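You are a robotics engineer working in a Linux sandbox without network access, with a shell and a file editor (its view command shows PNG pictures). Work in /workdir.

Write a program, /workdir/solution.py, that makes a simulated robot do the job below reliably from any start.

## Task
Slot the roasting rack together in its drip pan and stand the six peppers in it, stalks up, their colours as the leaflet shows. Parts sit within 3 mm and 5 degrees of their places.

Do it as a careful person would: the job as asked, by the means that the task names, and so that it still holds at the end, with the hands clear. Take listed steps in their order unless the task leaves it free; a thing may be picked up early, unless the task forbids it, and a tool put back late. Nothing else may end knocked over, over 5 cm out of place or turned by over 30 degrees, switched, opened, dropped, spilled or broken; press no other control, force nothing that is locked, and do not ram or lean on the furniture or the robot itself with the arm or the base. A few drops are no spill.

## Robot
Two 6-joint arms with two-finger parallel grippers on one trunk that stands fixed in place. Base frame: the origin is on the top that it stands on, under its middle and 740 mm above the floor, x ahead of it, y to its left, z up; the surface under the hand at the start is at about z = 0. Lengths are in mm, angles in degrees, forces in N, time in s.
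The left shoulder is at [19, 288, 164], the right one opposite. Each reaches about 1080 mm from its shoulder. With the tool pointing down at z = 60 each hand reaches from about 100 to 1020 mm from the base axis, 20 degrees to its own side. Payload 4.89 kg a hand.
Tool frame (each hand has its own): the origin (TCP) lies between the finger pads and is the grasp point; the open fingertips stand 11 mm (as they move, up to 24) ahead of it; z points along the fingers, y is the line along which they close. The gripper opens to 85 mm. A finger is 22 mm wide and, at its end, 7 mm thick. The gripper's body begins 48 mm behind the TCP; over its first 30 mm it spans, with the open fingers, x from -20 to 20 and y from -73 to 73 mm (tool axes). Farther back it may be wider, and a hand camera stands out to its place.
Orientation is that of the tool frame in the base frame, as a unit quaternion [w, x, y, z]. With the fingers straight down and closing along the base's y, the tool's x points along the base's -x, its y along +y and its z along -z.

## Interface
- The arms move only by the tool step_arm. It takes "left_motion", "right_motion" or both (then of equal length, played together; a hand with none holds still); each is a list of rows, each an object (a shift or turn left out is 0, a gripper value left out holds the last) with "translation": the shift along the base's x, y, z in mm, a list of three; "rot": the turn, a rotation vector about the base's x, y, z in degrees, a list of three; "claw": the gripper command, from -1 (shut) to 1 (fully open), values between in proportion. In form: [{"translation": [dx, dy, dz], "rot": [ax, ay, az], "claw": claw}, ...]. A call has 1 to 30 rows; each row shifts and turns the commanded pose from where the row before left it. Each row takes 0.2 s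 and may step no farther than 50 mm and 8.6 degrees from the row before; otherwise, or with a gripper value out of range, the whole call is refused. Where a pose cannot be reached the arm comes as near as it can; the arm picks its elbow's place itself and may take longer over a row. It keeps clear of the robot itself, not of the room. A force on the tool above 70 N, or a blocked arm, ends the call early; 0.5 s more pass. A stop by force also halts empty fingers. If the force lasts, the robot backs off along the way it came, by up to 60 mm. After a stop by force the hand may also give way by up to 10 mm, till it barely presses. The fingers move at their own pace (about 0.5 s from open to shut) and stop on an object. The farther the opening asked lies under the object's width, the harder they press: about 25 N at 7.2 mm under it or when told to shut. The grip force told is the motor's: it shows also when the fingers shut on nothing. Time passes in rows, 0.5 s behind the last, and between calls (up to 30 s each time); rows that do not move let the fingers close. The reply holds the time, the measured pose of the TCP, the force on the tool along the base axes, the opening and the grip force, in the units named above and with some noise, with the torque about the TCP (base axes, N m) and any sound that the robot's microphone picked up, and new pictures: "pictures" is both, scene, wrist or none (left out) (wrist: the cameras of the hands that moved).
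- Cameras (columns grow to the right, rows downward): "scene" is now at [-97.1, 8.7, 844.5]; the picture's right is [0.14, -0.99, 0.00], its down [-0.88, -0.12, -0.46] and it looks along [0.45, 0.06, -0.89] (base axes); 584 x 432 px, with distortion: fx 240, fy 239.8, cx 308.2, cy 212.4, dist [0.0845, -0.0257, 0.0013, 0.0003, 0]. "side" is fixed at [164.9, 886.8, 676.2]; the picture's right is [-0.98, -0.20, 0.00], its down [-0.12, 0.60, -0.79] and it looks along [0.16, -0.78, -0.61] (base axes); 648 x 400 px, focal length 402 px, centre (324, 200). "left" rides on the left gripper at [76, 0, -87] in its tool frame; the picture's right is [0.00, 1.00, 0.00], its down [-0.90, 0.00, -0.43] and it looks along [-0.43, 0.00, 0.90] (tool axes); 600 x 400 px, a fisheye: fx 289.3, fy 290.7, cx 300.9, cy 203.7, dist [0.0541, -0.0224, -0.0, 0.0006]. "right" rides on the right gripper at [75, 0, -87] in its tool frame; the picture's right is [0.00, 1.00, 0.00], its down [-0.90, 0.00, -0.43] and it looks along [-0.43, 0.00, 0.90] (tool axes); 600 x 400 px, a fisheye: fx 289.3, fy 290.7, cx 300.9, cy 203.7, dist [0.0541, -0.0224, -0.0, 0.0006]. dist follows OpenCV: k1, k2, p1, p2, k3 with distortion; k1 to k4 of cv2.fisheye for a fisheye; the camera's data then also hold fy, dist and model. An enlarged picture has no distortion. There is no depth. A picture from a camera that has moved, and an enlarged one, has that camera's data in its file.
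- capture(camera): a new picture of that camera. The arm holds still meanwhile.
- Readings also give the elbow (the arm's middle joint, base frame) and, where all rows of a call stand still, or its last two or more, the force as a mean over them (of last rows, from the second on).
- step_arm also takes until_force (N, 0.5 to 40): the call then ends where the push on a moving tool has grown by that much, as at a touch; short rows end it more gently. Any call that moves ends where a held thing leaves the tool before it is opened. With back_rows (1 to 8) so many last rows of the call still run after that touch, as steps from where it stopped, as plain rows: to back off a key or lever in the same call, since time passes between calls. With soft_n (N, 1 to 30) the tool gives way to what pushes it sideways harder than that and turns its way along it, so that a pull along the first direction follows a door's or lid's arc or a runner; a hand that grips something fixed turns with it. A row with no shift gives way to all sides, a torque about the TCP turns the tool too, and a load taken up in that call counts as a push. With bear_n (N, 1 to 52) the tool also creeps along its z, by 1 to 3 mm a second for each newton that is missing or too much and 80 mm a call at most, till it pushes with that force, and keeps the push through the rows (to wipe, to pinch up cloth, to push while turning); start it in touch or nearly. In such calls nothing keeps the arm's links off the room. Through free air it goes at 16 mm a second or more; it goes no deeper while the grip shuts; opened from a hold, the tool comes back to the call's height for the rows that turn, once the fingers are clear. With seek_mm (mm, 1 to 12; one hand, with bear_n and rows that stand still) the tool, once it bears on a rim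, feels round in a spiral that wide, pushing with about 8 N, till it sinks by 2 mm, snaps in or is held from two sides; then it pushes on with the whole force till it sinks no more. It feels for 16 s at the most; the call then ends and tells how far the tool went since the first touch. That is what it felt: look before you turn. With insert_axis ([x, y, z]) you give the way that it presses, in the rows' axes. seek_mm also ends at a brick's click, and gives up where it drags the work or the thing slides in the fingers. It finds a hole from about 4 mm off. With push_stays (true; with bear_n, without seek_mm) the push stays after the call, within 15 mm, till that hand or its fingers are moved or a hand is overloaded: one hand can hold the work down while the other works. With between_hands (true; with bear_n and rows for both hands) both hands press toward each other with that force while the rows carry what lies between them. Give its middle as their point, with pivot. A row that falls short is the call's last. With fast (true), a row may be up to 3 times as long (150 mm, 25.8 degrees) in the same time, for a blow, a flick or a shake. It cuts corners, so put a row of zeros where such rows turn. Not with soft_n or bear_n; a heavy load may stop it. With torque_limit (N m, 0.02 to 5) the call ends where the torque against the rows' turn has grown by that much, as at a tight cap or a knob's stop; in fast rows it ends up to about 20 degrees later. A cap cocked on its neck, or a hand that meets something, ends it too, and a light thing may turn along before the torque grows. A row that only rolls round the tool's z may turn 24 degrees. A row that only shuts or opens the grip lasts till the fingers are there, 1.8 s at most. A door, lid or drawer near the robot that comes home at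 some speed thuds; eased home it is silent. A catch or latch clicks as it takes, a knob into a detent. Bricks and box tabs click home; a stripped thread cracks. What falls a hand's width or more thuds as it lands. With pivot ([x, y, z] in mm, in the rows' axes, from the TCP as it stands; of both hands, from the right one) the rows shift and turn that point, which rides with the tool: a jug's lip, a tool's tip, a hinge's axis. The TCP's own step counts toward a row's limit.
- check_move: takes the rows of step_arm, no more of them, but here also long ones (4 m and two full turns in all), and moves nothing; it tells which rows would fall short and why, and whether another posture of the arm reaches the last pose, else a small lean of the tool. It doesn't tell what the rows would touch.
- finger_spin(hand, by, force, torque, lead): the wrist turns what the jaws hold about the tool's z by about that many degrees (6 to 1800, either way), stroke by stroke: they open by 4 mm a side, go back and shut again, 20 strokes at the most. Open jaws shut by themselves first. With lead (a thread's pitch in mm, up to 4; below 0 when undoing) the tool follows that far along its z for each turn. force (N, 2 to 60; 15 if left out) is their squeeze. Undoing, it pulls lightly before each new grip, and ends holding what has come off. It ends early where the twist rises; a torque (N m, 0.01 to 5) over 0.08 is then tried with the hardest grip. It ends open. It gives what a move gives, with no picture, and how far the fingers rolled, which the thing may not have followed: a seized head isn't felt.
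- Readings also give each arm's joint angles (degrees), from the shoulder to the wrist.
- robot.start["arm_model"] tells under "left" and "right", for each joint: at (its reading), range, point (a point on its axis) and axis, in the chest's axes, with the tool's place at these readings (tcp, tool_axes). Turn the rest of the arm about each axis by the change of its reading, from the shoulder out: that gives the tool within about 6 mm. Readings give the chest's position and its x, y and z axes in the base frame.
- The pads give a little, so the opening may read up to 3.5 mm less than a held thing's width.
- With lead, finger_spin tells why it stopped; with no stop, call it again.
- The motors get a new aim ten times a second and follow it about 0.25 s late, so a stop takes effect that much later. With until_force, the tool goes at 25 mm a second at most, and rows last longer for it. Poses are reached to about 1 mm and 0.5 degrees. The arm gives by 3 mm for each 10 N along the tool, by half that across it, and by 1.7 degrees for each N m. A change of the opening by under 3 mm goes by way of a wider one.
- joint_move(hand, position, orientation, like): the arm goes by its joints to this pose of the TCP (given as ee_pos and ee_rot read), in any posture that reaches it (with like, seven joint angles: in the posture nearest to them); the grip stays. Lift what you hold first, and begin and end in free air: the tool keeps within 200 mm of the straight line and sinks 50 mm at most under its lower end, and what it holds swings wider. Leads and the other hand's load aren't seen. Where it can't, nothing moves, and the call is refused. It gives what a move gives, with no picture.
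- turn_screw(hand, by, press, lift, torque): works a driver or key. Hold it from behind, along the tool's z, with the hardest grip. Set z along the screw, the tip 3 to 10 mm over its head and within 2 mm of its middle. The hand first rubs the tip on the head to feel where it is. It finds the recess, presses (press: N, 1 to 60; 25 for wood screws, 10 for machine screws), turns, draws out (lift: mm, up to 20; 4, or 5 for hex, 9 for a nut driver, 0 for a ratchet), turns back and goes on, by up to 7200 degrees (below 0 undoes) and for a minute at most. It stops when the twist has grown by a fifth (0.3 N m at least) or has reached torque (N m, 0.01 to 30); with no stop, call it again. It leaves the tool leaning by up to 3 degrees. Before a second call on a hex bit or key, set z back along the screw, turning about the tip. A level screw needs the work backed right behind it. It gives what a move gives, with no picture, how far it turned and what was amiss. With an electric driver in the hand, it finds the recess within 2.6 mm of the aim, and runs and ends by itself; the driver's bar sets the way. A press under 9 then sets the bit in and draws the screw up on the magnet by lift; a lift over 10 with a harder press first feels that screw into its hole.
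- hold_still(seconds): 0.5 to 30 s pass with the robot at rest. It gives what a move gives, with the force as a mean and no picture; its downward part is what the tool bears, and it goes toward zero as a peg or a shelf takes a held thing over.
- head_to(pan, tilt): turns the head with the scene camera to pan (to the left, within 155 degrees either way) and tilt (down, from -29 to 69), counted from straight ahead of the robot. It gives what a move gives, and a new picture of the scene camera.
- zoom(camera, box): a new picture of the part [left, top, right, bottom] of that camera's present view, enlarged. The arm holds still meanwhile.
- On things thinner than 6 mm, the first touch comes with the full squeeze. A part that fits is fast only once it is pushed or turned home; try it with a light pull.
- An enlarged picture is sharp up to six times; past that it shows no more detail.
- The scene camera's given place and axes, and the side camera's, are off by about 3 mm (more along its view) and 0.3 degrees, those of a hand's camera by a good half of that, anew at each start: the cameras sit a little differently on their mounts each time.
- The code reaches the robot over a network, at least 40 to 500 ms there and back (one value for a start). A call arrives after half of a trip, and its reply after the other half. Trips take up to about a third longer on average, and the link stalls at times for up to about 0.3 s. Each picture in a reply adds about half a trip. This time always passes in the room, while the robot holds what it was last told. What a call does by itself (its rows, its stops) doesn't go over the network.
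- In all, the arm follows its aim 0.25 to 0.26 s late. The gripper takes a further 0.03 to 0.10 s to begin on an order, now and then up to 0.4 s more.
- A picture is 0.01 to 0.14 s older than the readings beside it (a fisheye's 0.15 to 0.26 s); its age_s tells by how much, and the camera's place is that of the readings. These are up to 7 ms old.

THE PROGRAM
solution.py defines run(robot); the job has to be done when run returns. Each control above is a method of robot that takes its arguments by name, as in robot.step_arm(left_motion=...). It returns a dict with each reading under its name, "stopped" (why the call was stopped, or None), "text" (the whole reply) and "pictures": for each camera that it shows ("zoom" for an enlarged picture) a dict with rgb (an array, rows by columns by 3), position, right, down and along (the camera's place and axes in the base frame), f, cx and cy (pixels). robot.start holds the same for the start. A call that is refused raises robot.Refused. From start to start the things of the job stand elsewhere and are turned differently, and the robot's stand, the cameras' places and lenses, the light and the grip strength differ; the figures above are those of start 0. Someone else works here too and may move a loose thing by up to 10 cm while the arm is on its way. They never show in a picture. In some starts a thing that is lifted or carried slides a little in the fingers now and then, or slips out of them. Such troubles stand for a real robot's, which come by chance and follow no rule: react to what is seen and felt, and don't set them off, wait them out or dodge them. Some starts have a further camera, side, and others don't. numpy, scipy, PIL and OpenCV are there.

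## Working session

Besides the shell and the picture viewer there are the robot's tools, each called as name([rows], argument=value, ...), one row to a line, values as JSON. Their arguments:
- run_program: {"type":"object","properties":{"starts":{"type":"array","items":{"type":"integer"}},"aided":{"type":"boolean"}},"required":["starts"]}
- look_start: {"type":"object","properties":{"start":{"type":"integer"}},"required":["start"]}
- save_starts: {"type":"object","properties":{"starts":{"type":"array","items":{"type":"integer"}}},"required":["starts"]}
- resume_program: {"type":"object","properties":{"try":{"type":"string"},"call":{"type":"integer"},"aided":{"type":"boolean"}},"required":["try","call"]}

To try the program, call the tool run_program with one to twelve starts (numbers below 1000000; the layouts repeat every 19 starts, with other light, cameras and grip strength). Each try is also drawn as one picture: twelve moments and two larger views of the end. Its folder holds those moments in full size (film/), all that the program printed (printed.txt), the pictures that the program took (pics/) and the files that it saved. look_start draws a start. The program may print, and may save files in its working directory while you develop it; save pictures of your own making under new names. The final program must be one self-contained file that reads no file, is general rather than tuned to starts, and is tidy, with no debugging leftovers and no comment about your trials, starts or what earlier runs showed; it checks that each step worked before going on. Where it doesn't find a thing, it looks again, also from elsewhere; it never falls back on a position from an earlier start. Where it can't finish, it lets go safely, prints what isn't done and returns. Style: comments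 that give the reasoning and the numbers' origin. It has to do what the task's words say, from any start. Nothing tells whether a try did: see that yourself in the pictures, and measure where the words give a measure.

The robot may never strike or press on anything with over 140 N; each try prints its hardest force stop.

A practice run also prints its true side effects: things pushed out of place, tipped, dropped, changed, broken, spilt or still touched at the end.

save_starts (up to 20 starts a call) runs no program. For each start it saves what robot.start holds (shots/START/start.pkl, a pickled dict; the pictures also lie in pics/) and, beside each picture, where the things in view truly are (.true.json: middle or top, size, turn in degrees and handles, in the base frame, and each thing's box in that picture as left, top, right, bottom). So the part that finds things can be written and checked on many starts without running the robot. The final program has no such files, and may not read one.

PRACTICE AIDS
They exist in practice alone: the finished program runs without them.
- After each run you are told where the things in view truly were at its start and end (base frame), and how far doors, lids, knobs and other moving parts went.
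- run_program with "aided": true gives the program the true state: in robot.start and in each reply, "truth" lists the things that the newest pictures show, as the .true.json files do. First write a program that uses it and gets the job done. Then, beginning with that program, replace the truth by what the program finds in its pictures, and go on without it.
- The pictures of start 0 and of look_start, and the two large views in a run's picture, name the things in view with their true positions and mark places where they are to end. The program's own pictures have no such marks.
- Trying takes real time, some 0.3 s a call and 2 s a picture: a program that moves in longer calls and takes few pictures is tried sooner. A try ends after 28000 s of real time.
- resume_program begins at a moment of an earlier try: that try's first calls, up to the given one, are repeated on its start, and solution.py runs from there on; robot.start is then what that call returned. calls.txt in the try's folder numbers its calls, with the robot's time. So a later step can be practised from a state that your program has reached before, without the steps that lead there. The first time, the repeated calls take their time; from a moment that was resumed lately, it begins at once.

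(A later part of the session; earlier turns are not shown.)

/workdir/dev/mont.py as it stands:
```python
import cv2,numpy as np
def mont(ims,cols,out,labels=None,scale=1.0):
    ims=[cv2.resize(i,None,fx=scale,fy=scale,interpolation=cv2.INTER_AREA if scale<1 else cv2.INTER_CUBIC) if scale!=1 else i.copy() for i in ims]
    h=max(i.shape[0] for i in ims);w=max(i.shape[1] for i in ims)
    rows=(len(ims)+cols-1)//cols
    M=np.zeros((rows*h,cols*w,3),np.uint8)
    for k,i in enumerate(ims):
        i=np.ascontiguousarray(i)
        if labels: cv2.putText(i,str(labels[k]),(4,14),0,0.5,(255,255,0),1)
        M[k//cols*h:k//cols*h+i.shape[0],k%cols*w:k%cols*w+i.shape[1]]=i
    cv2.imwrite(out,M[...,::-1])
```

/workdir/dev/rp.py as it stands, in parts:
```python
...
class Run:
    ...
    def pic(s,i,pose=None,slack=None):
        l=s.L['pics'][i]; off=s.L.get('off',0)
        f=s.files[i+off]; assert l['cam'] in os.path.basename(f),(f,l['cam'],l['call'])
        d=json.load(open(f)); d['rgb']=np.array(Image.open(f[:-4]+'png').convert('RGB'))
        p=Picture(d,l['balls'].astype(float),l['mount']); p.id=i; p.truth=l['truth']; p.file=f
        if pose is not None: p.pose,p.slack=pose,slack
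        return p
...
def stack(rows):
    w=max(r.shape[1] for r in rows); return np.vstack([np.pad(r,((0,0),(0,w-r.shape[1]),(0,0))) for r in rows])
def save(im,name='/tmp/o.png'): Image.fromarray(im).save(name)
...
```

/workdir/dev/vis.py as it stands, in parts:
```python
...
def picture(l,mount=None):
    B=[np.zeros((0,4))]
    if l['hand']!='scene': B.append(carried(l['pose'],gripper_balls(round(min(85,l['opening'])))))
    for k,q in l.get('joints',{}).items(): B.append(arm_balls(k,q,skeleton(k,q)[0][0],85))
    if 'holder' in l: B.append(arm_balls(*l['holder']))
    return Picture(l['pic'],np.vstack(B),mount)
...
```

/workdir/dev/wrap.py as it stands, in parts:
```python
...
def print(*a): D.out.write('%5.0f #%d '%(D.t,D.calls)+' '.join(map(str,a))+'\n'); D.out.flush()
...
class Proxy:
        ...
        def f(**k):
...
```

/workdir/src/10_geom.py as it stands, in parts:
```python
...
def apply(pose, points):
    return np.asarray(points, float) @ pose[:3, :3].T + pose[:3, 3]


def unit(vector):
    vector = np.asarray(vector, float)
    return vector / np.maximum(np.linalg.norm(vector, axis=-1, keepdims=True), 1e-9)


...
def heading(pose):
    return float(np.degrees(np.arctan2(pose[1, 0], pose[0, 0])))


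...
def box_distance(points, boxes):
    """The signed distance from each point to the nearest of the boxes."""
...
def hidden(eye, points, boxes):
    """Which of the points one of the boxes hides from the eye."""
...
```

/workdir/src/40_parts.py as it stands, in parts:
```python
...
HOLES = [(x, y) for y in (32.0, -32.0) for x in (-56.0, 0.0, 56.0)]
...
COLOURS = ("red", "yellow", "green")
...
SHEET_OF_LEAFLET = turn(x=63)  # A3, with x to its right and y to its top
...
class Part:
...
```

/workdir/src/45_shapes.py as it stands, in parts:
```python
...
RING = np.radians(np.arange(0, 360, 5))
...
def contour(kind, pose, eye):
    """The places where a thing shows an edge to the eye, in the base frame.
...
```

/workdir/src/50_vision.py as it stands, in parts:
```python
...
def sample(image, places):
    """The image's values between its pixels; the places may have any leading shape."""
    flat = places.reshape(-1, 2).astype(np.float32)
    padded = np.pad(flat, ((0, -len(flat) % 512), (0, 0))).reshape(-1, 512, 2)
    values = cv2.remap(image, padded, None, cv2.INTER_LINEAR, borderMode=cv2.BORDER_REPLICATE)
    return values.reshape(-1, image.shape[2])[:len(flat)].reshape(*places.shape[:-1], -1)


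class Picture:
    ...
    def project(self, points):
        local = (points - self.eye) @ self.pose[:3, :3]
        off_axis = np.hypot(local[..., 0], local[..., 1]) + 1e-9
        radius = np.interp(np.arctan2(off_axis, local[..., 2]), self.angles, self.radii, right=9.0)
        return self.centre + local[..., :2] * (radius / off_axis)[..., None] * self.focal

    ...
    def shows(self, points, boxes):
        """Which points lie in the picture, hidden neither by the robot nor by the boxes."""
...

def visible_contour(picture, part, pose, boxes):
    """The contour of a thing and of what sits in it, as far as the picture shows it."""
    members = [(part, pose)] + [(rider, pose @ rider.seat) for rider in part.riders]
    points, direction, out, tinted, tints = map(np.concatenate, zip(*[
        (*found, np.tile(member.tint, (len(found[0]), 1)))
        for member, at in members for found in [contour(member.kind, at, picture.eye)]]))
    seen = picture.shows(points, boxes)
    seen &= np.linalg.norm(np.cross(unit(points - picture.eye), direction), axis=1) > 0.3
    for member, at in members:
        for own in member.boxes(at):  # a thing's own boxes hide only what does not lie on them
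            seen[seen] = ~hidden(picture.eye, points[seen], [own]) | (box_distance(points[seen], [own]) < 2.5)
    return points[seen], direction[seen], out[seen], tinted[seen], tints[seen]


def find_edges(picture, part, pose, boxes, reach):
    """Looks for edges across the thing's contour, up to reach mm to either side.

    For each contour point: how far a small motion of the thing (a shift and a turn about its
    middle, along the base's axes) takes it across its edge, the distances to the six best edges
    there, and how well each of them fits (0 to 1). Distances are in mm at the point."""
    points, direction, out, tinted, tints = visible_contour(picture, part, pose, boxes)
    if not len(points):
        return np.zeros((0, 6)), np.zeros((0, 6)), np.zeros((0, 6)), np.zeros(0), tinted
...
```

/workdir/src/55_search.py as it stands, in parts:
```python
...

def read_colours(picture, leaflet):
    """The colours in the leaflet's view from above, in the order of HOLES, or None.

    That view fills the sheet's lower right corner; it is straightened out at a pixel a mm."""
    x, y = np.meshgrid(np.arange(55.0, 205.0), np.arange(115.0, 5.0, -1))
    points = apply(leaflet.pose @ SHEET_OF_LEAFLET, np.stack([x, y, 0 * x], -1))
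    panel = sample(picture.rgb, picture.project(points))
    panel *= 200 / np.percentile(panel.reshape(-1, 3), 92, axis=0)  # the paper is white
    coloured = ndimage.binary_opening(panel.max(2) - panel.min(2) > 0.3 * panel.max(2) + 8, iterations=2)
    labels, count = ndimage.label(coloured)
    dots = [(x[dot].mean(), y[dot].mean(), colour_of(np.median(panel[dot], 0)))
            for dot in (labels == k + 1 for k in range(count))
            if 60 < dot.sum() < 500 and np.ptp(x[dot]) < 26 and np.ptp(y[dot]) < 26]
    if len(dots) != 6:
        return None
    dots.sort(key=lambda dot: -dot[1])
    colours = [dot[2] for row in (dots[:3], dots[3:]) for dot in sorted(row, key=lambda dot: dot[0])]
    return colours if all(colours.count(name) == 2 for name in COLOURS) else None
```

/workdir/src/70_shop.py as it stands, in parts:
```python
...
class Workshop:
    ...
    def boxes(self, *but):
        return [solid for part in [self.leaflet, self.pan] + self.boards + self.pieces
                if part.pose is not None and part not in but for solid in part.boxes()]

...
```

View /tmp/o.png

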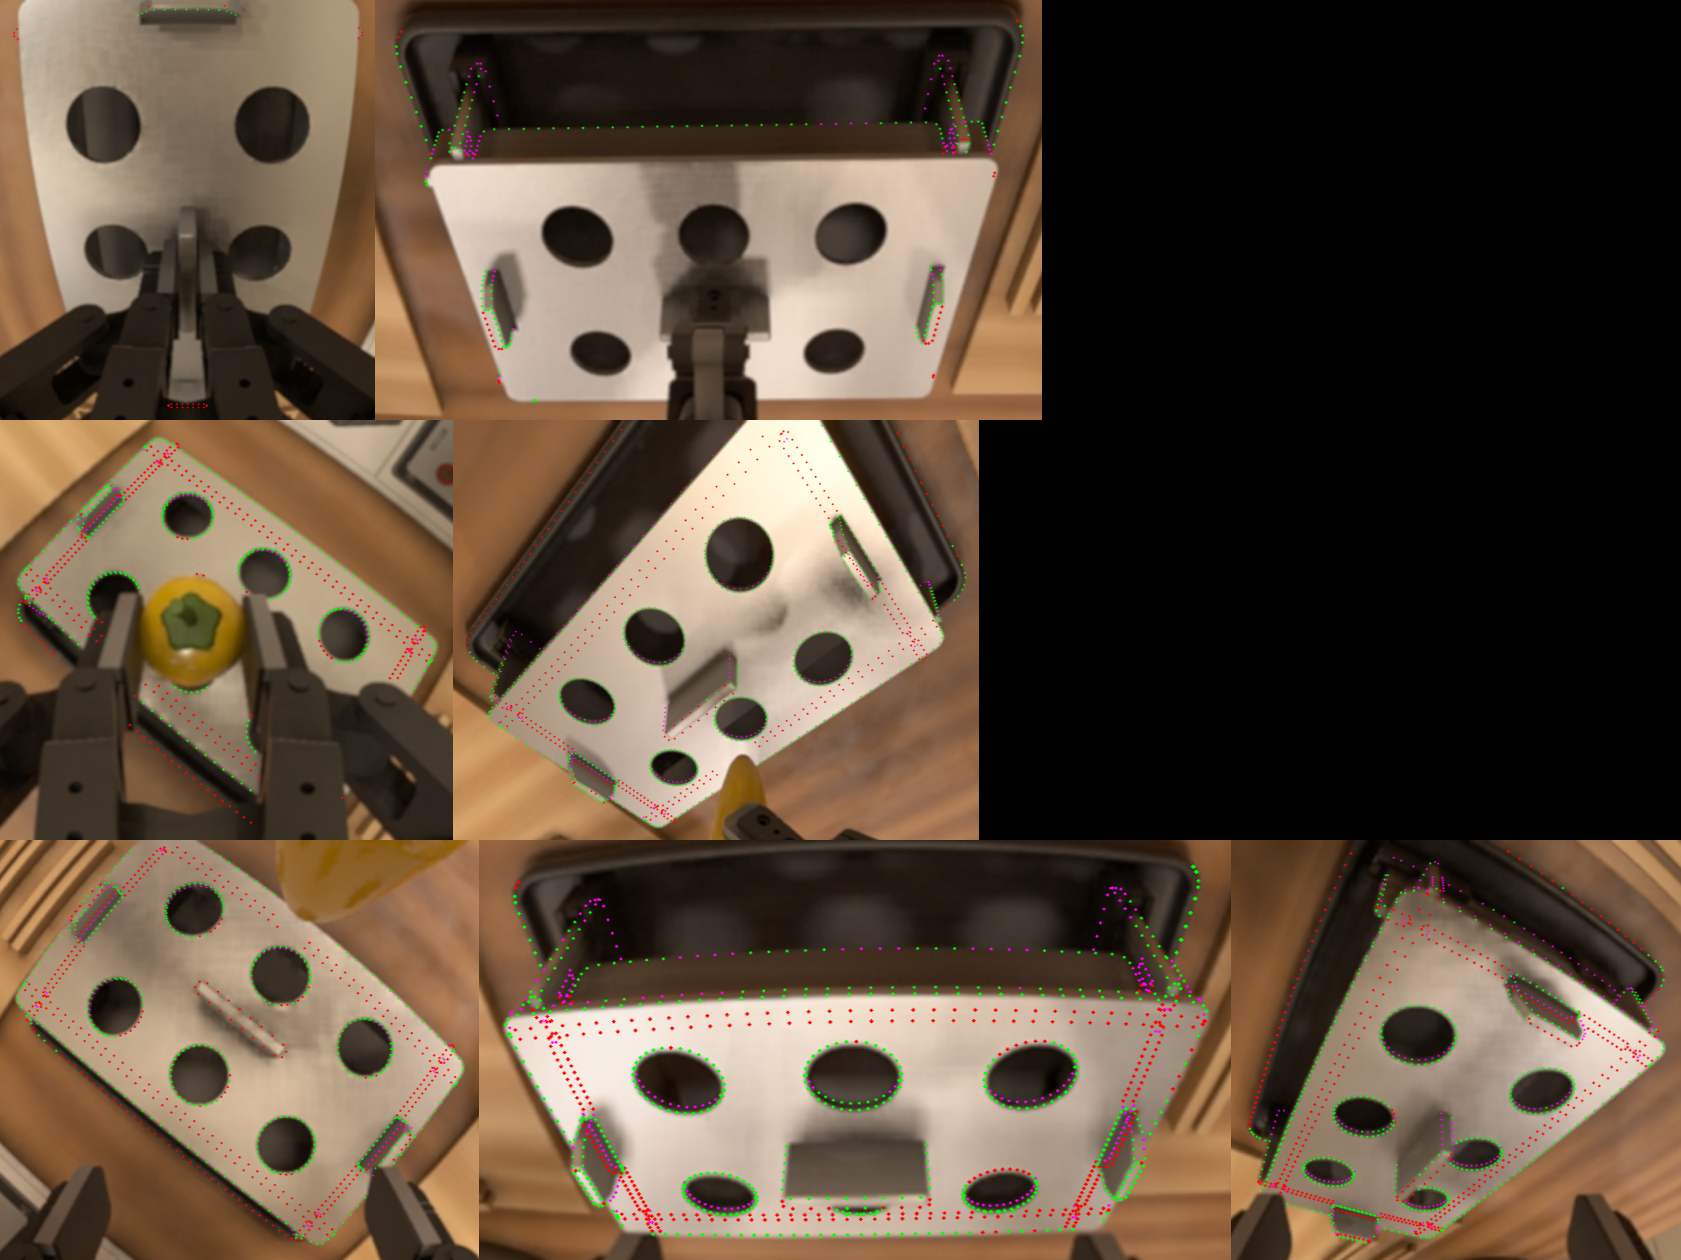

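```bash
cd /workdir && python3 - <<'E'
import re
p='src/50_vision.py'; s=open(p).read()
a=s.index('def visible_contour'); b=s.index('def find_edges')
s=s[:a]+'''def visible_contour(picture, part, pose, boxes):
    """The contour of a thing and of what sits in it, as far as the picture shows it."""
    members, pieces = [(part, pose)] + [(rider, pose @ rider.seat) for rider in part.riders], []
    for member, at in members:
        points, direction, out, tinted = contour(member.kind, at, picture.eye)
        others = [solid for other, there in members if other is not member for solid in other.boxes(there)]
        seen = picture.shows(points, boxes + others)
        seen &= np.linalg.norm(np.cross(unit(points - picture.eye), direction), axis=1) > 0.3
        for own in member.boxes(at):  # a thing's own boxes hide only what does not lie on them
            seen[seen] = ~hidden(picture.eye, points[seen], [own]) | (box_distance(points[seen], [own]) < 2.5)
        pieces.append((points[seen], direction[seen], out[seen], tinted[seen], np.tile(member.tint, (seen.sum(), 1))))
    return map(np.concatenate, zip(*pieces))


'''+s[b:]
open(p,'w').write(s)
E
python3 dev/rp.py 017_start0 128 148 151 155 161 170
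cat > /tmp/l.py <<'E'
exec(open('/workdir/dev/rp.py').read().split("if __name__")[0])
rows=[]
for r in ['017_start0','017_start2','017_start9','017_start12']:
    R=Run(r); f=[f for f in R.L['fits'] if f['kind']=='leaflet']; f=max(f,key=lambda f:f['support']); leaf=Part('leaflet'); leaf.pose=f['pose']; print(r,f['pose'][:3,3],heading(f['pose']))
    ims=[]
    for i in range(3,8):
        if R.L['pics'][i]['cam']!='zoom': continue
        p=R.pic(i); print(' ',i,read_colours(p,leaf))
        x, y = np.meshgrid(np.arange(25.0, 235.0), np.arange(135.0, -15.0, -1))
        points = apply(leaf.pose @ SHEET_OF_LEAFLET, np.stack([x, y, 0 * x], -1))
        ims.append(cv2.resize(sample(p.rgb, p.project(points)).astype(np.uint8),None,fx=2,fy=2))
    rows.append(np.hstack(ims))
save(stack(rows),'/tmp/l.png')
E
python3 /tmp/l.py
```

```text
128 fit_loosely<follow_pan pan s0.43 -> 0.48 312
148 fit_loosely<follow_pan pan s0.47 -> 0.52 312
151 fit_loosely<follow_pan pan s0.50 -> 0.55 422
155 fit_loosely<follow_pan pan s0.41 -> 0.65 1699
161 fit_loosely<locate pan s0.39 -> 0.62 3100
170 fit_loosely<locate pan s0.38 -> 0.60 3023
017_start0 [516.38 135.18   0.  ] -90.51937167109061
  3 None
  4 ['green', 'yellow', 'red', 'red', 'yellow', 'green']
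017_start2 [455.44 222.73   0.  ] -89.97352977549197
  3 None
  4 None
  5 None
  6 None
017_start9 [517.66 192.38   0.  ] -92.2083129299501
  3 None
  4 None
  5 None
  6 None
017_start12 [440.03 154.3    0.  ] -89.90956348106845
  3 None
  4 None
  5 None
  6 None
```

View /tmp/l.png

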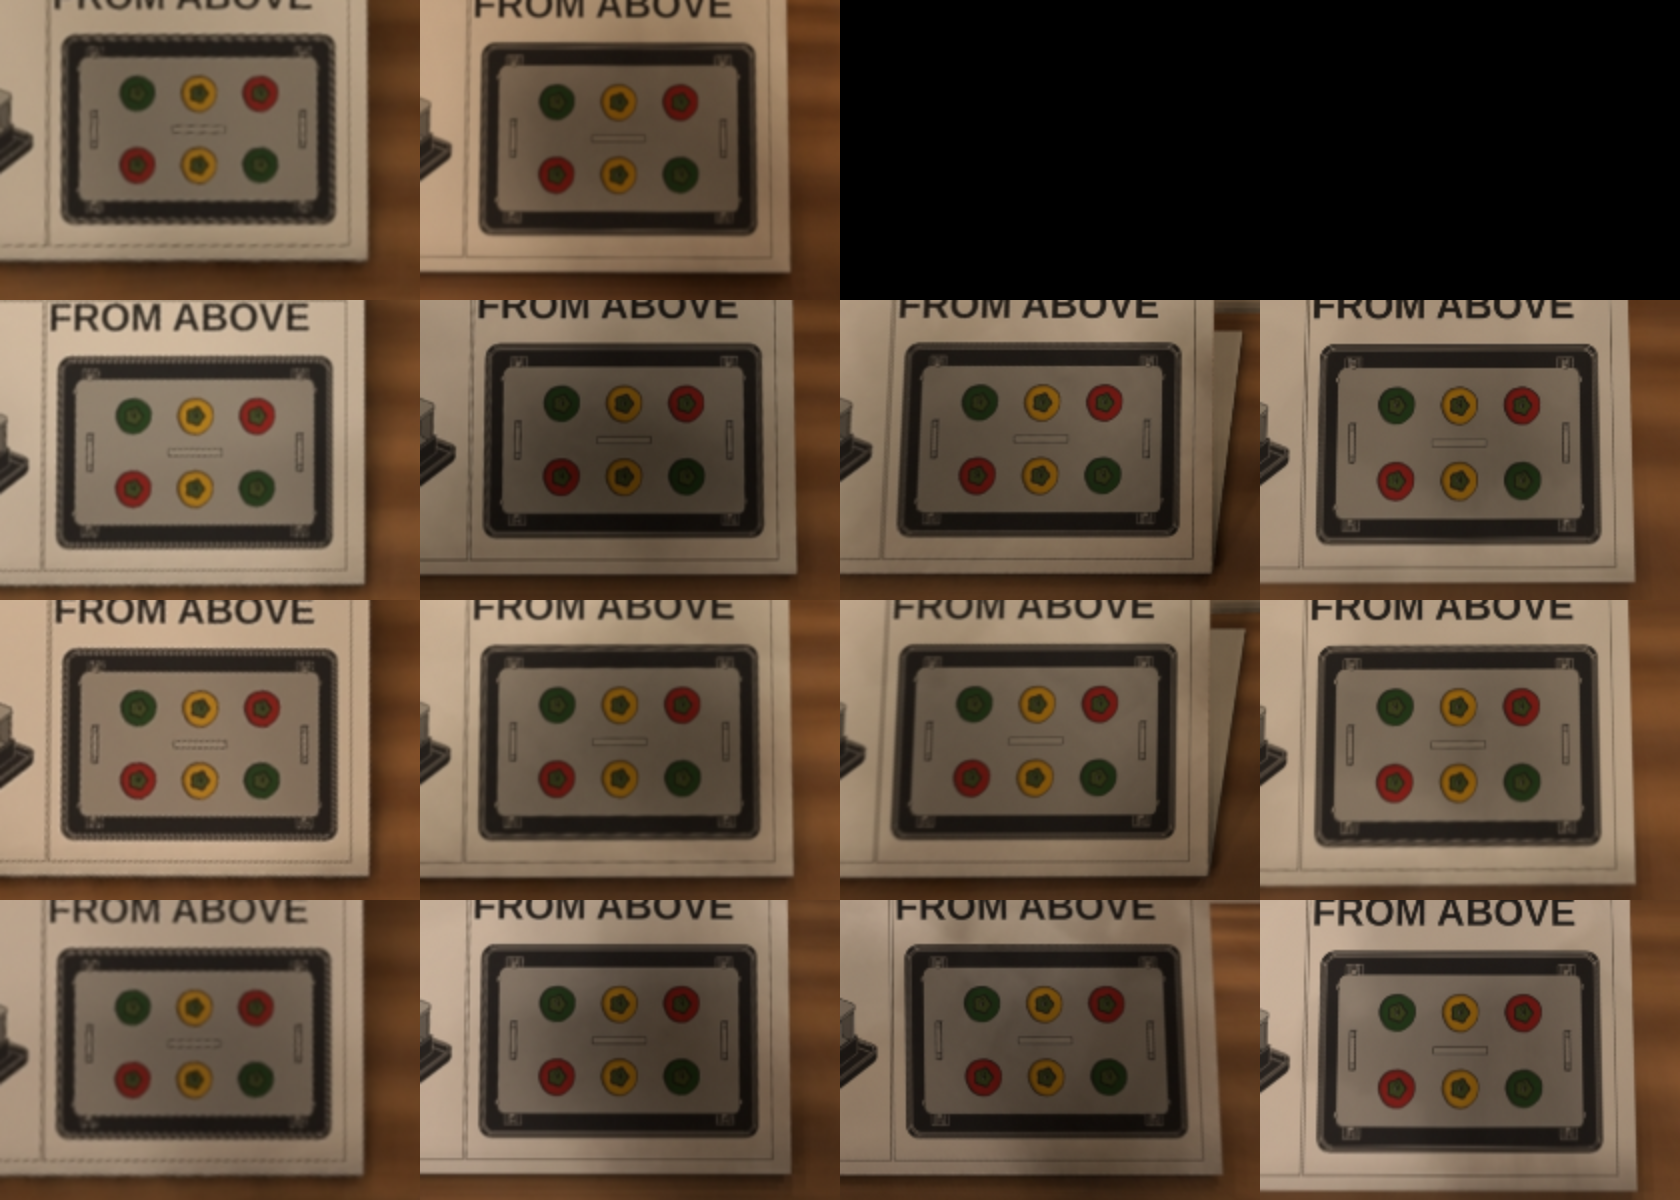

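```bash
cd /workdir && cat > /tmp/l.py <<'E'
exec(open('/workdir/dev/rp.py').read().split("if __name__")[0])
for r in ['017_start0','017_start2','017_start9','017_start12']:
    R=Run(r); f=[f for f in R.L['fits'] if f['kind']=='leaflet']; f=max(f,key=lambda f:f['support']); leaf=Part('leaflet'); leaf.pose=f['pose']
    for i in range(3,8):
        if R.L['pics'][i]['cam']!='zoom': continue
        picture=R.pic(i)
        x, y = np.meshgrid(np.arange(55.0, 205.0), np.arange(115.0, 5.0, -1))
        points = apply(leaf.pose @ SHEET_OF_LEAFLET, np.stack([x, y, 0 * x], -1))
        panel = sample(picture.rgb, picture.project(points))
        panel *= 200 / np.percentile(panel.reshape(-1, 3), 92, axis=0)
        coloured = ndimage.binary_opening(panel.max(2) - panel.min(2) > 0.3 * panel.max(2) + 8, iterations=2)
        labels, count = ndimage.label(coloured)
        print(r,i,[(int(x[d].mean()),int(y[d].mean()),int(d.sum()),*cv2.cvtColor(np.float32(np.median(panel[d],0)).reshape(1,1,3),cv2.COLOR_RGB2HSV).ravel()[:2].round(2).tolist()) for d in (labels==k+1 for k in range(count))].__repr__().replace('000000','')[:330])
E
python3 /tmp/l.py | sed -E 's/(\.[0-9]{2})[0-9]+/\1/g'
```

```text
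017_start0 3 [(124, 88, 244, 43.68, 0.68), (154, 88, 203, 3.41, 0.66), (98, 91, 13, 110.18, 0.43), (97, 85, 13, 107.87, 0.43), (93, 52, 210, 4.25, 0.66), (124, 52, 247, 43.5, 0.68), (159, 50, 13, 109.23, 0.44
017_start0 4 [(123, 84, 254, 44.5, 0.77), (154, 84, 233, 5.67, 0.73), (93, 83, 164, 105.33, 0.49), (123, 47, 252, 44.34, 0.79), (92, 47, 231, 4.92, 0.72), (154, 47, 186, 104.81, 0.51)]
017_start2 3 [(122, 77, 240, 43.56, 0.69), (153, 77, 201, 2.36, 0.64), (122, 40, 241, 43.06, 0.68), (91, 40, 205, 2.83, 0.66)]
017_start2 4 [(126, 83, 249, 44.22, 0.77), (157, 83, 229, 3.58, 0.73), (91, 84, 54, 108.87, 0.46), (100, 81, 48, 106.51, 0.54), (126, 46, 265, 42.97, 0.81), (95, 46, 246, 4.21, 0.74), (158, 46, 183, 103.3
017_start2 5 [(125, 84, 231, 45.41, 0.75), (97, 89, 18, 113.34, 0.46), (156, 84, 205, 1.54, 0.69), (99, 81, 34, 111.73, 0.47), (90, 81, 13, 106.56, 0.46), (93, 47, 220, 2.99, 0.73), (124, 47, 
017_start2 6 [(124, 82, 229, 43.29, 0.81), (155, 82, 212, 2.57, 0.74), (92, 44, 219, 2.04, 0.70), (124, 44, 250, 42.75, 0.79), (158, 41, 25, 109.76, 0.46)]
017_start9 3 [(124, 80, 230, 44.20, 0.66), (155, 81, 203, 3.03, 0.64), (98, 78, 13, 110.62, 0.43), (124, 45, 234, 42.75, 0.64), (93, 45, 206, 2.92, 0.63)]
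017_start9 4 [(124, 82, 255, 44.65, 0.75), (155, 82, 236, 4.94, 0.70), (96, 78, 39, 112.0, 0.46), (124, 46, 265, 43.68, 0.76), (93, 45, 224, 3.28, 0.69), (156, 46, 187, 105.09, 0.51)]
017_start9 5 [(123, 83, 250, 44.81, 0.75), (154, 83, 206, 1.77, 0.69), (96, 83, 49, 112.41, 0.46), (89, 78, 18, 113.56, 0.44), (90, 46, 233, 3.95, 0.69), (122, 46, 263, 45.09, 0.75), (154, 
017_start9 6 [(123, 81, 259, 42.84, 0.77), (155, 81, 213, 2.34, 0.73), (91, 43, 231, 2.85, 0.68), (123, 44, 270, 42.52, 0.76)]
017_start12 3 [(121, 81, 252, 42.99, 0.68), (152, 81, 212, 3.75, 0.68), (90, 45, 214, 3.67, 0.66), (121, 45, 253, 43.49, 0.68), (157, 43, 13, 105.23, 0.46)]
017_start12 4 [(124, 83, 250, 43.79, 0.76), (155, 83, 235, 5.26, 0.76), (124, 46, 257, 43.27, 0.77), (93, 46, 214, 2.68, 0.69), (155, 46, 194, 97.84, 0.61)]
017_start12 5 [(126, 83, 241, 44.68, 0.75), (157, 83, 224, 3.14, 0.72), (101, 81, 13, 114.91, 0.46), (96, 46, 223, 2.46, 0.73), (127, 46, 256, 44.08, 0.79), (159, 46, 197, 103.69, 0.55)
017_start12 6 [(124, 78, 243, 43.22, 0.77), (156, 78, 209, 2.07, 0.73), (92, 41, 217, 1.57, 0.68), (124, 40, 255, 43.34, 0.75)]
```

```bash
cd /workdir && python3 - <<'E'
p='src/55_search.py'; s=open(p).read()
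a=s.index('def read_colours')
s=s[:a]+'''def read_colours(picture, leaflet):
    """The colours in the leaflet's view from above, in the order of HOLES, or None.

    That view fills the sheet's lower right corner, at 0.56 of the true size. A pepper shows there
    as a ring of its colour round the calyx; the six rings are laid where they are most vivid."""
    def printed(x, y):
        points = apply(leaflet.pose @ SHEET_OF_LEAFLET, np.stack([x, y, 0 * x], -1))
        return sample(picture.rgb, picture.project(points))

    paper = np.percentile(printed(*np.mgrid[55.0:205:2, 5.0:115:2]).reshape(-1, 3), 92, axis=0)
    rings = 0.56 * (np.array(HOLES) @ [1, 1j])[:, None] + 7.0 * np.exp(1j * RING[::3])
    rings = (np.mgrid[110:139, 50:79].T.reshape(-1, 2) @ [1, 1j])[:, None, None] + rings
    tones = printed(rings.real, rings.imag) * 200 / paper
    best = np.sqrt(np.ptp(tones, axis=3)).sum((1, 2)).argmax()
    colours = [colour_of(np.median(ring, 0)) for ring in tones[best]]
    return colours if all(colours.count(name) == 2 for name in COLOURS) else None
'''
open(p,'w').write(s)
E
cat > /tmp/l.py <<'E'
exec(open('/workdir/dev/rp.py').read().split("if __name__")[0])
_c=colour_of
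def colour_of(rgb):
    L.append(cv2.cvtColor(np.float32(rgb).reshape(1,1,3),cv2.COLOR_RGB2HSV).ravel()[:2]); return _c(rgb)
for r in ['017_start0','017_start2','017_start9','017_start12']:
    R=Run(r); f=[f for f in R.L['fits'] if f['kind']=='leaflet']; f=max(f,key=lambda f:f['support']); leaf=Part('leaflet'); leaf.pose=f['pose']
    for i in range(3,8):
        if R.L['pics'][i]['cam']!='zoom': continue
        L=[]; c=read_colours(R.pic(i),leaf); print(r,i,c and ''.join(x[0] for x in c),' '.join('%.0f/%.2f'%tuple(l) for l in L))
E
python3 /tmp/l.py
```

```text
017_start0 3 gyrryg 107/0.41 43/0.73 2/0.67 3/0.69 43/0.72 108/0.40
017_start0 4 gyrryg 107/0.49 44/0.83 4/0.77 3/0.75 45/0.84 106/0.52
017_start2 3 gyrryg 114/0.39 44/0.75 1/0.68 1/0.70 43/0.75 112/0.41
017_start2 4 gyrryg 111/0.50 44/0.85 3/0.75 3/0.81 43/0.87 104/0.59
017_start2 5 gyrryg 112/0.49 44/0.83 1/0.74 2/0.75 44/0.84 114/0.48
017_start2 6 gyrryg 113/0.47 43/0.85 2/0.77 2/0.72 43/0.83 108/0.48
017_start9 3 gyrryg 112/0.40 44/0.71 1/0.67 2/0.68 43/0.70 112/0.39
017_start9 4 gyrryg 114/0.43 44/0.80 3/0.74 2/0.73 44/0.84 107/0.52
017_start9 5 gyrryg 114/0.46 45/0.82 1/0.73 2/0.72 44/0.81 114/0.46
017_start9 6 gyrryg 112/0.46 42/0.83 2/0.74 2/0.72 43/0.82 111/0.47
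017_start12 3 gyrryg 112/0.38 42/0.71 2/0.67 2/0.67 43/0.72 105/0.42
017_start12 4 gyrryg 111/0.43 43/0.83 4/0.81 3/0.74 43/0.86 100/0.62
017_start12 5 gyrryg 117/0.46 45/0.82 3/0.76 2/0.75 44/0.86 107/0.55
017_start12 6 gyrryg 115/0.44 42/0.81 2/0.75 1/0.72 43/0.81 110/0.48
```

```bash
cd /workdir && for s in 2 9 12; do echo == $s; grep -v "fit[0-9]* locate\|NO VIEW" runs/017_start$s/log.txt | sed -n '16,120p' | grep -v "creep False\|gripped\|accept" | cut -c1-150 | head -62; done
```

```text
== 2
  143 #63   board rack board err[-0.1  0.1  0.5] yaw0.3 lean0.0/0
  143 #63   board pepper board err[ 0.3  1.1 -0.5] yaw0.0 lean0.0/0
  173 #64  take end right cost 0 at [291.0 -10.2  50.9] tip [ 0.0  0.0 38.4] dir [  0.0   0.0 -10.0]  cpu 42
  179 #68      fit75 take end s0.76 n244 moved[-0.6 -0.2 -0.1] err[ 0.4 -0.3 -0.2] yaw0.0 lean0.0/0
  189 #74  insert right end
  204 #81      fit78(1) measure end s0.57 n241 moved[-0.5 -0.1 -0.7] 0.1deg err[ 0.5 -0.3 -0.9] yaw-0.0 lean0.2/0
  214 #87      touch f4 short 2.0 [0.3, -0.1, -0.7]
  215 #90      fit83(3) measure end s0.55 n210 moved[ 0.5 -0.1  0.1] 0.4deg err[ 0.8 -0.1 -0.6] yaw0.1 lean0.4/0
  215 #90    lower True height -0.6 w=4.3
  222 #96      fit86 sits end s0.72 n251 moved[-0.2 -0.3 -0.5] err[ 0.5 -0.3 -0.5] yaw0.0 lean0.2/0
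  230 #97  take end left cost 0 at [290.9 -56.7  50.9] tip [ 0.0  0.0 38.4] dir [  0.0   0.0 -10.0]  cpu 46
  238 #101      fit87 take end s0.73 n244 moved[-0.7 -0.1 -0.1] err[ 0.2  0.2 -0.2] yaw0.1 lean0.2/0
  249 #107  insert left end
  259 #113      fit90(1) measure end s0.63 n269 moved[1.1 0.1 0.0] 0.2deg err[ 1.2  0.6 -0.7] yaw0.4 lean0.3/0
  270 #119      touch f4 short 2.0 [0.0, 0.5, 0.7]
  271 #122      fit93(1) measure end s0.67 n233 moved[ 0.1 -0.0 -0.4] 0.1deg err[ 1.1 -0.2 -0.7] yaw0.0 lean0.1/0
  271 #122    lower True height -0.7 w=3.9
  278 #128      fit96 sits end s0.74 n276 moved[ 0.4 -0.2 -0.6] err[ 1.0 -0.2 -0.6] yaw-0.0 lean0.0/0
  286 #129  take rail right cost 8 at [235.6 461.4  25.9] tip [ 0.0  0.0 17.9] dir [  0.0   0.0 -10.0]  cpu 54
  296 #134      fit97 take rail s0.81 n168 moved[ 0.4  1.5 -0.0] err[ 1.0  1.8 -0.1] yaw0.3 lean0.2/0
  306 #140  insert right rail
  320 #146      fit100(1) measure rail s0.69 n246 moved[ 0.0 -2.0 -1.2] 0.4deg err[-0.1  0.1 -0.8] yaw-0.2 lean0.2/0
  334 #153      touch f4 short 2.8 [-0.5, 0.5, 0.0]
  335 #156      fit103(1) measure rail s0.74 n183 moved[ 0.1 -0.7  0.5] 0.2deg err[ 0.7 -0.2  0.1] yaw-0.1 lean0.3/0
  335 #156    lower True height 0.1 w=3.9
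  342 #162      fit106 sits rail s0.83 n209 moved[ 0.7  0.1 -0.4] err[ 1.0 -0.1 -0.4] yaw-0.2 lean1.3/0
  356 #163  take rail left cost 56 at [187.6 464.5  25.9] tip [-32.1  -0.0  26.2] dir [ 8.7  0.0 -5.0]  cpu 68
  364 #167      fit107 take rail s0.75 n186 moved[ 0.2  2.2 -0.0] !!err[-0.2  2.6 -0.1] yaw0.3 lean1.1/0
  375 #173  hand_over left rail
  388 #179      fit108(1) measure rail s0.67 n136 moved[ -5.0   6.8 -11.6] 11.2deg !!err[-1.9  3.2 -4.2] yaw1.3 lean40.7/43
  388 #179 Setback: the rail has slid too far for this hand-over.
  393 #182  hand_over left rail
  411 #189      fit109(1) measure rail s0.68 n182 moved[ 1.3 -1.7  3.2] 2.6deg err[-0.1  1.4 -0.6] yaw0.7 lean44.5/45
  411 #189  take rail right cost 0 at [300.9 397.4 144.4] tip [0.0 0.0 7.4] dir [  0.0   0.0 -10.0]  cpu 74
  416 #193      fit110(1) measure rail s0.64 n138 moved[1.6 1.0 3.2] 0.2deg !!err[1.6 2.3 2.6] yaw0.5 lean44.7/45
  429 #201  insert right rail
  449 #209      fit113(1) measure rail s0.68 n235 moved[-0.1 -3.0 -1.7] 0.5deg err[-0.2 -0.0 -0.4] yaw-0.1 lean0.8/1
  463 #216      touch f4 short 2.4 [0.7, -0.1, 0.1]
  464 #219      fit116(1) measure rail s0.76 n175 moved[ 0.2 -0.9  0.2] 0.3deg err[ 0.8 -0.8 -0.3] yaw-0.2 lean0.3/0
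  464 #219    lower True height -0.3 w=4.1
  471 #225      fit119 sits rail s0.86 n210 moved[-0.2  0.1 -0.2] err[ 0.7  0.2 -0.2] yaw-0.3 lean1.3/0
  478 #226  take plate left cost 0 at [336.8 454.8  12.9] tip [0.0 0.0 7.4] dir [  0.0   0.0 -10.0]  cpu 81
  484 #230      fit120 take plate s0.71 n793 moved[ 0.4 -0.3 -0.0] err[ 0.2 -0.6 -0.1] yaw0.3 lean0.1/0
  494 #236  insert left plate
  508 #242      fit121 follow_pan pan s0.60 n357 moved[0.2 1.0 0.0] err[ 0.8  1.5 -0.5] yaw-0.3 lean0.0/0
  508 #242      fit123(1) measure plate s0.71 n811 moved[0.2 0.6 0.4] 0.1deg err[-0.1  0.2  0.5] yaw-0.3 lean0.3/0
  520 #248      touch f4 short 4.8 [-0.4, 0.5, -2.5]
  521 #251      fit124 follow_pan pan s0.51 n324 moved[0.2 0.1 0.0] err[ 0.9  0.6 -0.5] yaw-0.1 lean0.0/0
  521 #251      fit126(1) measure plate s0.72 n713 moved[0.1 0.3 0.2] 0.1deg err[0.6 0.0 0.5] yaw0.2 lean0.0/0
  521 #251    lower True height 0.5 w=5.8
  528 #257      fit129 sits plate s0.73 n859 moved[-0.1  0.5  0.4] err[-0.4 -0.0  0.4] yaw0.2 lean0.0/0
  528 #257  inspect
  550 #267      fit130 follow_pan pan s0.44 n3168 moved[-0.1 -0.0  0.0] err[ 0.5  0.4 -0.5] yaw0.1 lean0.0/0
  550 #267 Setback: the pan is not where it was.
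  550 #267  inspect
  550 #267   locate pan
  853 #387   located pan False 
  853 #387 Setback: the pan is nowhere to be seen.
  853 #387  inspect
  853 #387   locate pan
 1159 #507   located pan False 
 1159 #507 Setback: the pan is nowhere to be seen.
== 9
  153 #64   board rack board err[1.1 0.7 0.5] yaw0.1 lean0.0/0
  153 #64   board pepper board err[-0.1  1.2 -0.5] yaw-0.0 lean0.0/0
  153 #64  take end left cost 0 at [340.9 -10.2  51.0] tip [ 0.0  0.0 38.4] dir [  0.0   0.0 -10.0]  cpu 40
  185 #69      fit77 take end s0.75 n244 moved[-0.8  0.1 -0.1] err[ 0.0 -0.1 -0.1] yaw0.0 lean0.1/0
  196 #75  insert left end
  210 #81      fit80(1) measure end s0.73 n269 moved[ 0.2  0.4 -1.1] 0.4deg err[ 0.7  0.4 -0.8] yaw0.2 lean0.5/0
  221 #87      touch f4 short 1.7 [-0.6, 0.0, -1.7]
  222 #90      fit83(1) measure end s0.70 n238 moved[ 0.0 -0.3  0.5] 0.2deg err[ 0.2  0.2 -0.5] yaw-0.3 lean0.1/0
  222 #90    lower True height -0.5 w=4.0
  230 #96      fit86 sits end s0.73 n287 moved[ 0.4  0.3 -0.3] err[ 0.5  0.3 -0.3] yaw-0.5 lean0.0/0
  236 #97  take end left cost 0 at [340.6 -56.7  50.9] tip [ 0.0  0.0 38.4] dir [  0.0   0.0 -10.0]  cpu 45
  248 #102      fit87 take end s0.64 n244 moved[-0.2 -0.2 -0.1] err[ 0.4  0.0 -0.2] yaw-0.2 lean0.4/0
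  260 #108  insert left end
  274 #114      fit90(1) measure end s0.68 n268 moved[ 0.0  0.2 -0.2] 0.2deg err[ 0.4 -0.0 -0.3] yaw0.2 lean0.4/0
  286 #120      touch f4 short 2.7 [0.3, -0.3, 0.3]
  287 #123      fit93(1) measure end s0.69 n235 moved[ 0.0 -0.4 -0.5] 0.1deg err[ 0.2  0.2 -1.0] yaw-0.4 lean0.0/0
  287 #123    lower True height -1.0 w=4.2
  294 #129      fit96 sits end s0.73 n277 moved[-0.5  0.4 -0.8] err[-0.1  0.4 -0.8] yaw-0.4 lean0.0/0
  301 #130  take rail right cost 8 at [240.4 455.3  25.9] tip [ 0.0  0.0 17.9] dir [  0.0   0.0 -10.0]  cpu 50
  312 #135      fit97 take rail s0.78 n170 moved[ 0.3  1.2 -0.0] err[ 0.6  1.5 -0.2] yaw-0.1 lean0.2/0
  323 #141  insert right rail
  346 #147 Setback: the right hand was stopped: it fell short.
  348 #148 Setback: the right hand was stopped: it fell short.
  350 #149  insert right rail
  367 #156      fit101(2) measure rail s0.59 n215 moved[10.7 -3.1  1.2] 30.0deg err[0.3 0.4 0.1] yaw0.4 lean29.2/29
  380 #162      touch f4 short 36.3 [0.4, -0.2, -0.1]
  381 #165      fit104(1) measure rail s0.60 n179 moved[ 0.3 -0.1  0.5] 9.8deg err[ 0.4 -0.2 -0.5] yaw0.5 lean9.7/10
  381 #165    lower False height 32.5 w=3.8
  393 #172      touch f4 short 32.3 [-0.2, 0.2, 0.2]
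  394 #175      fit107(1) measure rail s0.69 n158 moved[ 0.4 -0.1 -0.3] 8.0deg err[-0.4 -0.2  0.1] yaw0.5 lean8.1/8
  397 #176      touch f4 short 26.2 [0.3, -0.6, -0.5]
  398 #179      fit110(1) measure rail s0.68 n160 moved[-0.2  0.0  0.2] 2.6deg err[-0.3 -0.4 -0.2] yaw0.5 lean5.4/5
  406 #180      touch f7 short 2.4 [-0.5, -0.8, 0.4]
  406 #183      fit113(1) measure rail s0.67 n141 moved[-0.3 -0.0 -0.3] 4.6deg err[-0.4  0.2  0.1] yaw0.7 lean0.8/0
  406 #183    lower True height 0.1 w=3.8
  414 #189      fit116 sits rail s0.84 n214 moved[ 0.1  0.3 -0.6] err[-0.3 -0.0 -0.6] yaw0.6 lean1.3/0
  421 #190  take rail right cost 16 at [288.2 455.4  25.9] tip [ 0.6  0.0 20.6] dir [-2.6  0.0 -9.7]  cpu 59
  433 #195      fit117 take rail s0.83 n176 moved[ 0.4 -0.4 -0.1] err[ 0.6  0.0 -0.2] yaw-0.1 lean0.7/0
  444 #201  insert right rail
  457 #207      fit120(1) measure rail s0.70 n237 moved[ 1.3 -0.5 -0.4] 0.3deg err[ 0.3 -0.5 -0.0] yaw0.2 lean1.0/1
  472 #214      touch f4 short 1.9 [0.5, -0.4, 0.3]
  473 #217      fit123(1) measure rail s0.78 n171 moved[ 0.1 -0.1 -0.0] 0.2deg err[ 0.7 -0.7 -0.3] yaw0.3 lean0.0/0
  473 #217    lower True height -0.3 w=4.3
  481 #223      fit126 sits rail s0.87 n211 moved[-0.3 -0.2 -0.4] err[ 0.6 -0.0 -0.4] yaw0.3 lean1.5/0
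  488 #224  take plate left cost 0 at [396.0 462.4  13.4] tip [0.0 0.0 7.4] dir [  0.0   0.0 -10.0]  cpu 64
  495 #228      fit127 take plate s0.71 n799 moved[ 0.1 -0.3 -0.4] err[ 0.0 -0.0  0.1] yaw-0.5 lean0.2/0
  507 #234  insert left plate
  522 #240      fit130(1) measure plate s0.69 n833 moved[ 0.8 -0.2  1.3] 0.2deg err[ 0.1  0.3 -0.1] yaw0.3 lean0.2/0
  535 #246      touch f4 short 6.8 [-0.2, 0.0, -1.7]
  536 #249      fit133(1) measure plate s0.69 n742 moved[ 0.5 -0.1  0.3] 0.1deg err[ 0.1 -0.3  0.8] yaw-0.3 lean0.0/0
  536 #249    lower True height 0.8 w=6.1
  544 #255      fit136 sits plate s0.69 n853 moved[ 0.9 -0.1  0.4] err[ 0.1 -0.2  0.4] yaw-0.3 lean0.1/0
  544 #255  inspect
  566 #265      fit137 follow_pan pan s0.41 n3151 moved[ 0.7 -0.1  0.0] err[ 0.9 -0.1 -0.5] yaw-0.3 lean0.0/0
  566 #265 Setback: the pan is not where it was.
  566 #265  inspect
  566 #265   locate pan
  891 #385   located pan False 
  891 #385 Setback: the pan is nowhere to be seen.
  891 #385  inspect
  891 #385   locate pan
 1214 #505   located pan False 
== 12
  157 #66   board rack board err[0.4 0.6 0.5] yaw-0.0 lean0.0/0
  157 #66   board pepper board err[-1.1  2.1 -0.5] yaw0.0 lean0.0/0
  157 #66  take end left cost 0 at [290.3  -9.5  51.0] tip [ 0.0  0.0 38.4] dir [  0.0   0.0 -10.0]  cpu 39
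  194 #71      fit78 take end s0.67 n244 moved[ 0.4  0.1 -0.1] err[ 0.6  0.6 -0.1] yaw-0.0 lean0.3/0
  205 #77  insert left end
  221 #83      fit81(1) measure end s0.75 n270 moved[ 0.0 -0.3 -0.8] 0.7deg err[-0.4  0.4 -1.5] yaw0.4 lean0.8/1
  232 #89      touch f4 short 8.4 [-0.8, 1.0, -1.1]
  233 #92      fit84(1) measure end s0.76 n248 moved[-0.1  0.1  0.3] 0.1deg err[-0.8  0.4 -0.6] yaw-0.3 lean0.0/0
  236 #93      touch f4 short 1.7 [0.2, 0.1, 0.1]
  237 #96      fit87(1) measure end s0.75 n235 moved[ 0.0  0.0 -0.1] 0.0deg err[-0.2  0.3 -1.0] yaw-0.3 lean0.1/0
  237 #96    lower True height -1.0 w=3.8
  244 #102      fit90 sits end s0.78 n276 moved[-0.1 -0.6 -1.0] err[ 0.1  0.4 -1.0] yaw0.4 lean0.0/0
  251 #103  take end left cost 0 at [290.1 -55.9  51.0] tip [ 0.0  0.0 38.4] dir [  0.0   0.0 -10.0]  cpu 45
  258 #107      fit91 take end s0.71 n244 moved[ 0.7 -0.3 -0.1] err[ 0.8  0.8 -0.1] yaw-0.0 lean0.2/0
  269 #113  insert left end
  288 #121      fit94(1) measure end s0.73 n269 moved[-0.5  0.2  1.6] 0.3deg err[-0.7  1.0  0.4] yaw0.2 lean0.3/0
  296 #127      touch f4 short 21.8 [0.6, 0.1, -0.4]
  298 #130      fit97(1) measure end s0.73 n254 moved[ 0.0 -0.3 -0.8] 0.1deg err[-0.6  1.0 -0.4] yaw-0.3 lean0.1/0
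  298 #130    lower False height 18.6 w=4.1
  310 #137      touch f4 short 2.2 [0.0, 0.5, 0.0]
  312 #140      fit100(1) measure end s0.71 n245 moved[ 0.3 -0.0  0.0] 0.1deg err[-0.2  0.9 -0.1] yaw-0.5 lean0.3/0
  312 #140    lower True height -0.1 w=4.1
  319 #146      fit103 sits end s0.75 n287 moved[-0.8  0.3  0.2] err[-0.5  0.9  0.2] yaw-0.4 lean0.1/0
  334 #148  take rail left cost 43 at [238.2 455.3  25.9] tip [-45.6   0.0  20.6] dir [ 2.6  0.0 -9.7]  cpu 56
  340 #152      fit104 take rail s0.80 n242 moved[-0.3  0.8 -0.1] err[-0.1  1.1 -0.2] yaw-0.0 lean0.1/0
  351 #158  insert left rail
  370 #165      fit107(1) measure rail s0.73 n266 moved[ 1.1  1.0 -0.9] 1.3deg err[-0.2  0.6 -0.1] yaw-0.3 lean1.4/1
  384 #171      touch f4 short 2.1 [-0.5, -0.2, 0.4]
  385 #174      fit110(1) measure rail s0.79 n192 moved[-0.3  0.3 -0.1] 0.3deg err[-0.2  0.9 -0.2] yaw-0.4 lean0.4/0
  385 #174    lower True height -0.2 w=4.0
  393 #180      fit113 sits rail s0.86 n235 moved[ 0.1 -0.5 -0.3] err[-0.3  1.2 -0.3] yaw-0.3 lean1.0/0
  420 #181  take rail left cost 61 at [189.8 455.6  25.8] tip [-61.8  -0.0  15.0] dir [ 7.7  0.0 -6.4]  cpu 84
  428 #185      fit114 take rail s0.73 n192 moved[-0.2 -0.8 -0.1] err[-0.4 -0.2 -0.2] yaw-0.1 lean1.6/0
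  440 #191  hand_over left rail
  462 #197      fit115(1) measure rail s0.62 n219 moved[-4.8 12.3 -8.7] 13.1deg err[-0.3  0.6 -0.5] yaw-0.0 lean60.2/60
  462 #197 Setback: the rail has slid too far for this hand-over.
  470 #201  hand_over left rail
  496 #208      fit116(1) measure rail s0.73 n169 moved[-0.5 -0.0 -0.8] 0.2deg err[-0.1  0.3 -1.7] yaw0.6 lean34.1/34
  496 #208  take rail right cost 25 at [298.9 400.3 139.3] tip [15.6  0.0 20.6] dir [-2.6  0.0 -9.7]  cpu 105
  509 #213      fit117(1) measure rail s0.74 n156 moved[ 0.5  1.5 -0.2] 0.9deg !!err[ 0.4  1.8 -1.9] yaw1.0 lean33.4/34
  522 #221  hand_over right rail
  565 #232      fit118(1) measure rail s0.64 n235 moved[ 0.6 -1.3  1.5] 1.0deg err[-0.3  0.8 -0.5] yaw-0.2 lean30.2/30
  565 #232  take rail left cost 25 at [299.7 396.8 139.5] tip [-1.8  0.0 15.0] dir [ 7.7  0.0 -6.4]  cpu 108
  574 #236      fit119(1) measure rail s0.68 n92 moved[-0.6 -2.6 -1.0] 0.3deg err[-0.8 -1.8 -1.4] yaw-0.3 lean30.3/30
  589 #242 Setback: the left hand did not close on the rail.
  598 #247  hand_over right rail
  611 #254      fit120(1) measure rail s0.63 n240 moved[0.3 2.1 0.7] 0.4deg err[ 0.1  0.9 -1.3] yaw0.3 lean29.8/30
  611 #254  take rail left cost 34 at [300.1 400.9 139.7] tip [-16.8   0.0  15.0] dir [ 7.7  0.0 -6.4]  cpu 111
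  620 #258      fit121(1) measure rail s0.65 n101 moved[0.2 0.8 0.6] 0.4deg err[ 0.3  1.8 -0.6] yaw0.1 lean30.0/30
  634 #266  insert left rail
  654 #273      fit124(1) measure rail s0.66 n171 moved[-0.6 -0.0  2.4] 0.4deg err[0.7 0.3 2.3] yaw-0.2 lean0.3/0
  667 #279      touch f4 short 5.1 [0.6, -0.3, 0.6]
  668 #282      fit127(1) measure rail s0.79 n121 moved[0.3 0.2 0.0] 0.3deg err[0.8 0.4 1.7] yaw-0.1 lean0.3/0
  670 #283      touch f4 short 4.2 [-0.9, -0.1, 0.4]
  671 #286      fit130(1) measure rail s0.80 n121 moved[-0.2  0.0 -0.1] 0.2deg err[0.7 0.4 1.7] yaw-0.2 lean0.2/0
  671 #286    lower True height 1.7 w=4.1
  679 #292      fit133 sits rail s0.82 n156 moved[-0.6  0.4  0.1] err[-0.8  1.3  0.1] yaw-0.8 lean1.2/0
  685 #293  take plate left cost 0 at [412.8 465.8  12.9] tip [0.0 0.0 7.4] dir [  0.0   0.0 -10.0]  cpu 117
  699 #298      fit134 take plate s0.78 n793 moved[ 0.1 -0.1 -0.0] err[-0.1  0.7 -0.1] yaw-0.3 lean0.0/0
  710 #304  insert left plate
  731 #311      fit137(1) measure plate s0.71 n839 moved[0.3 0.6 0.7] 0.1deg err[-0.5  0.8  0.4] yaw-0.2 lean0.4/0
  743 #317      touch f4 short 4.1 [0.0, 0.5, -2.0]
```

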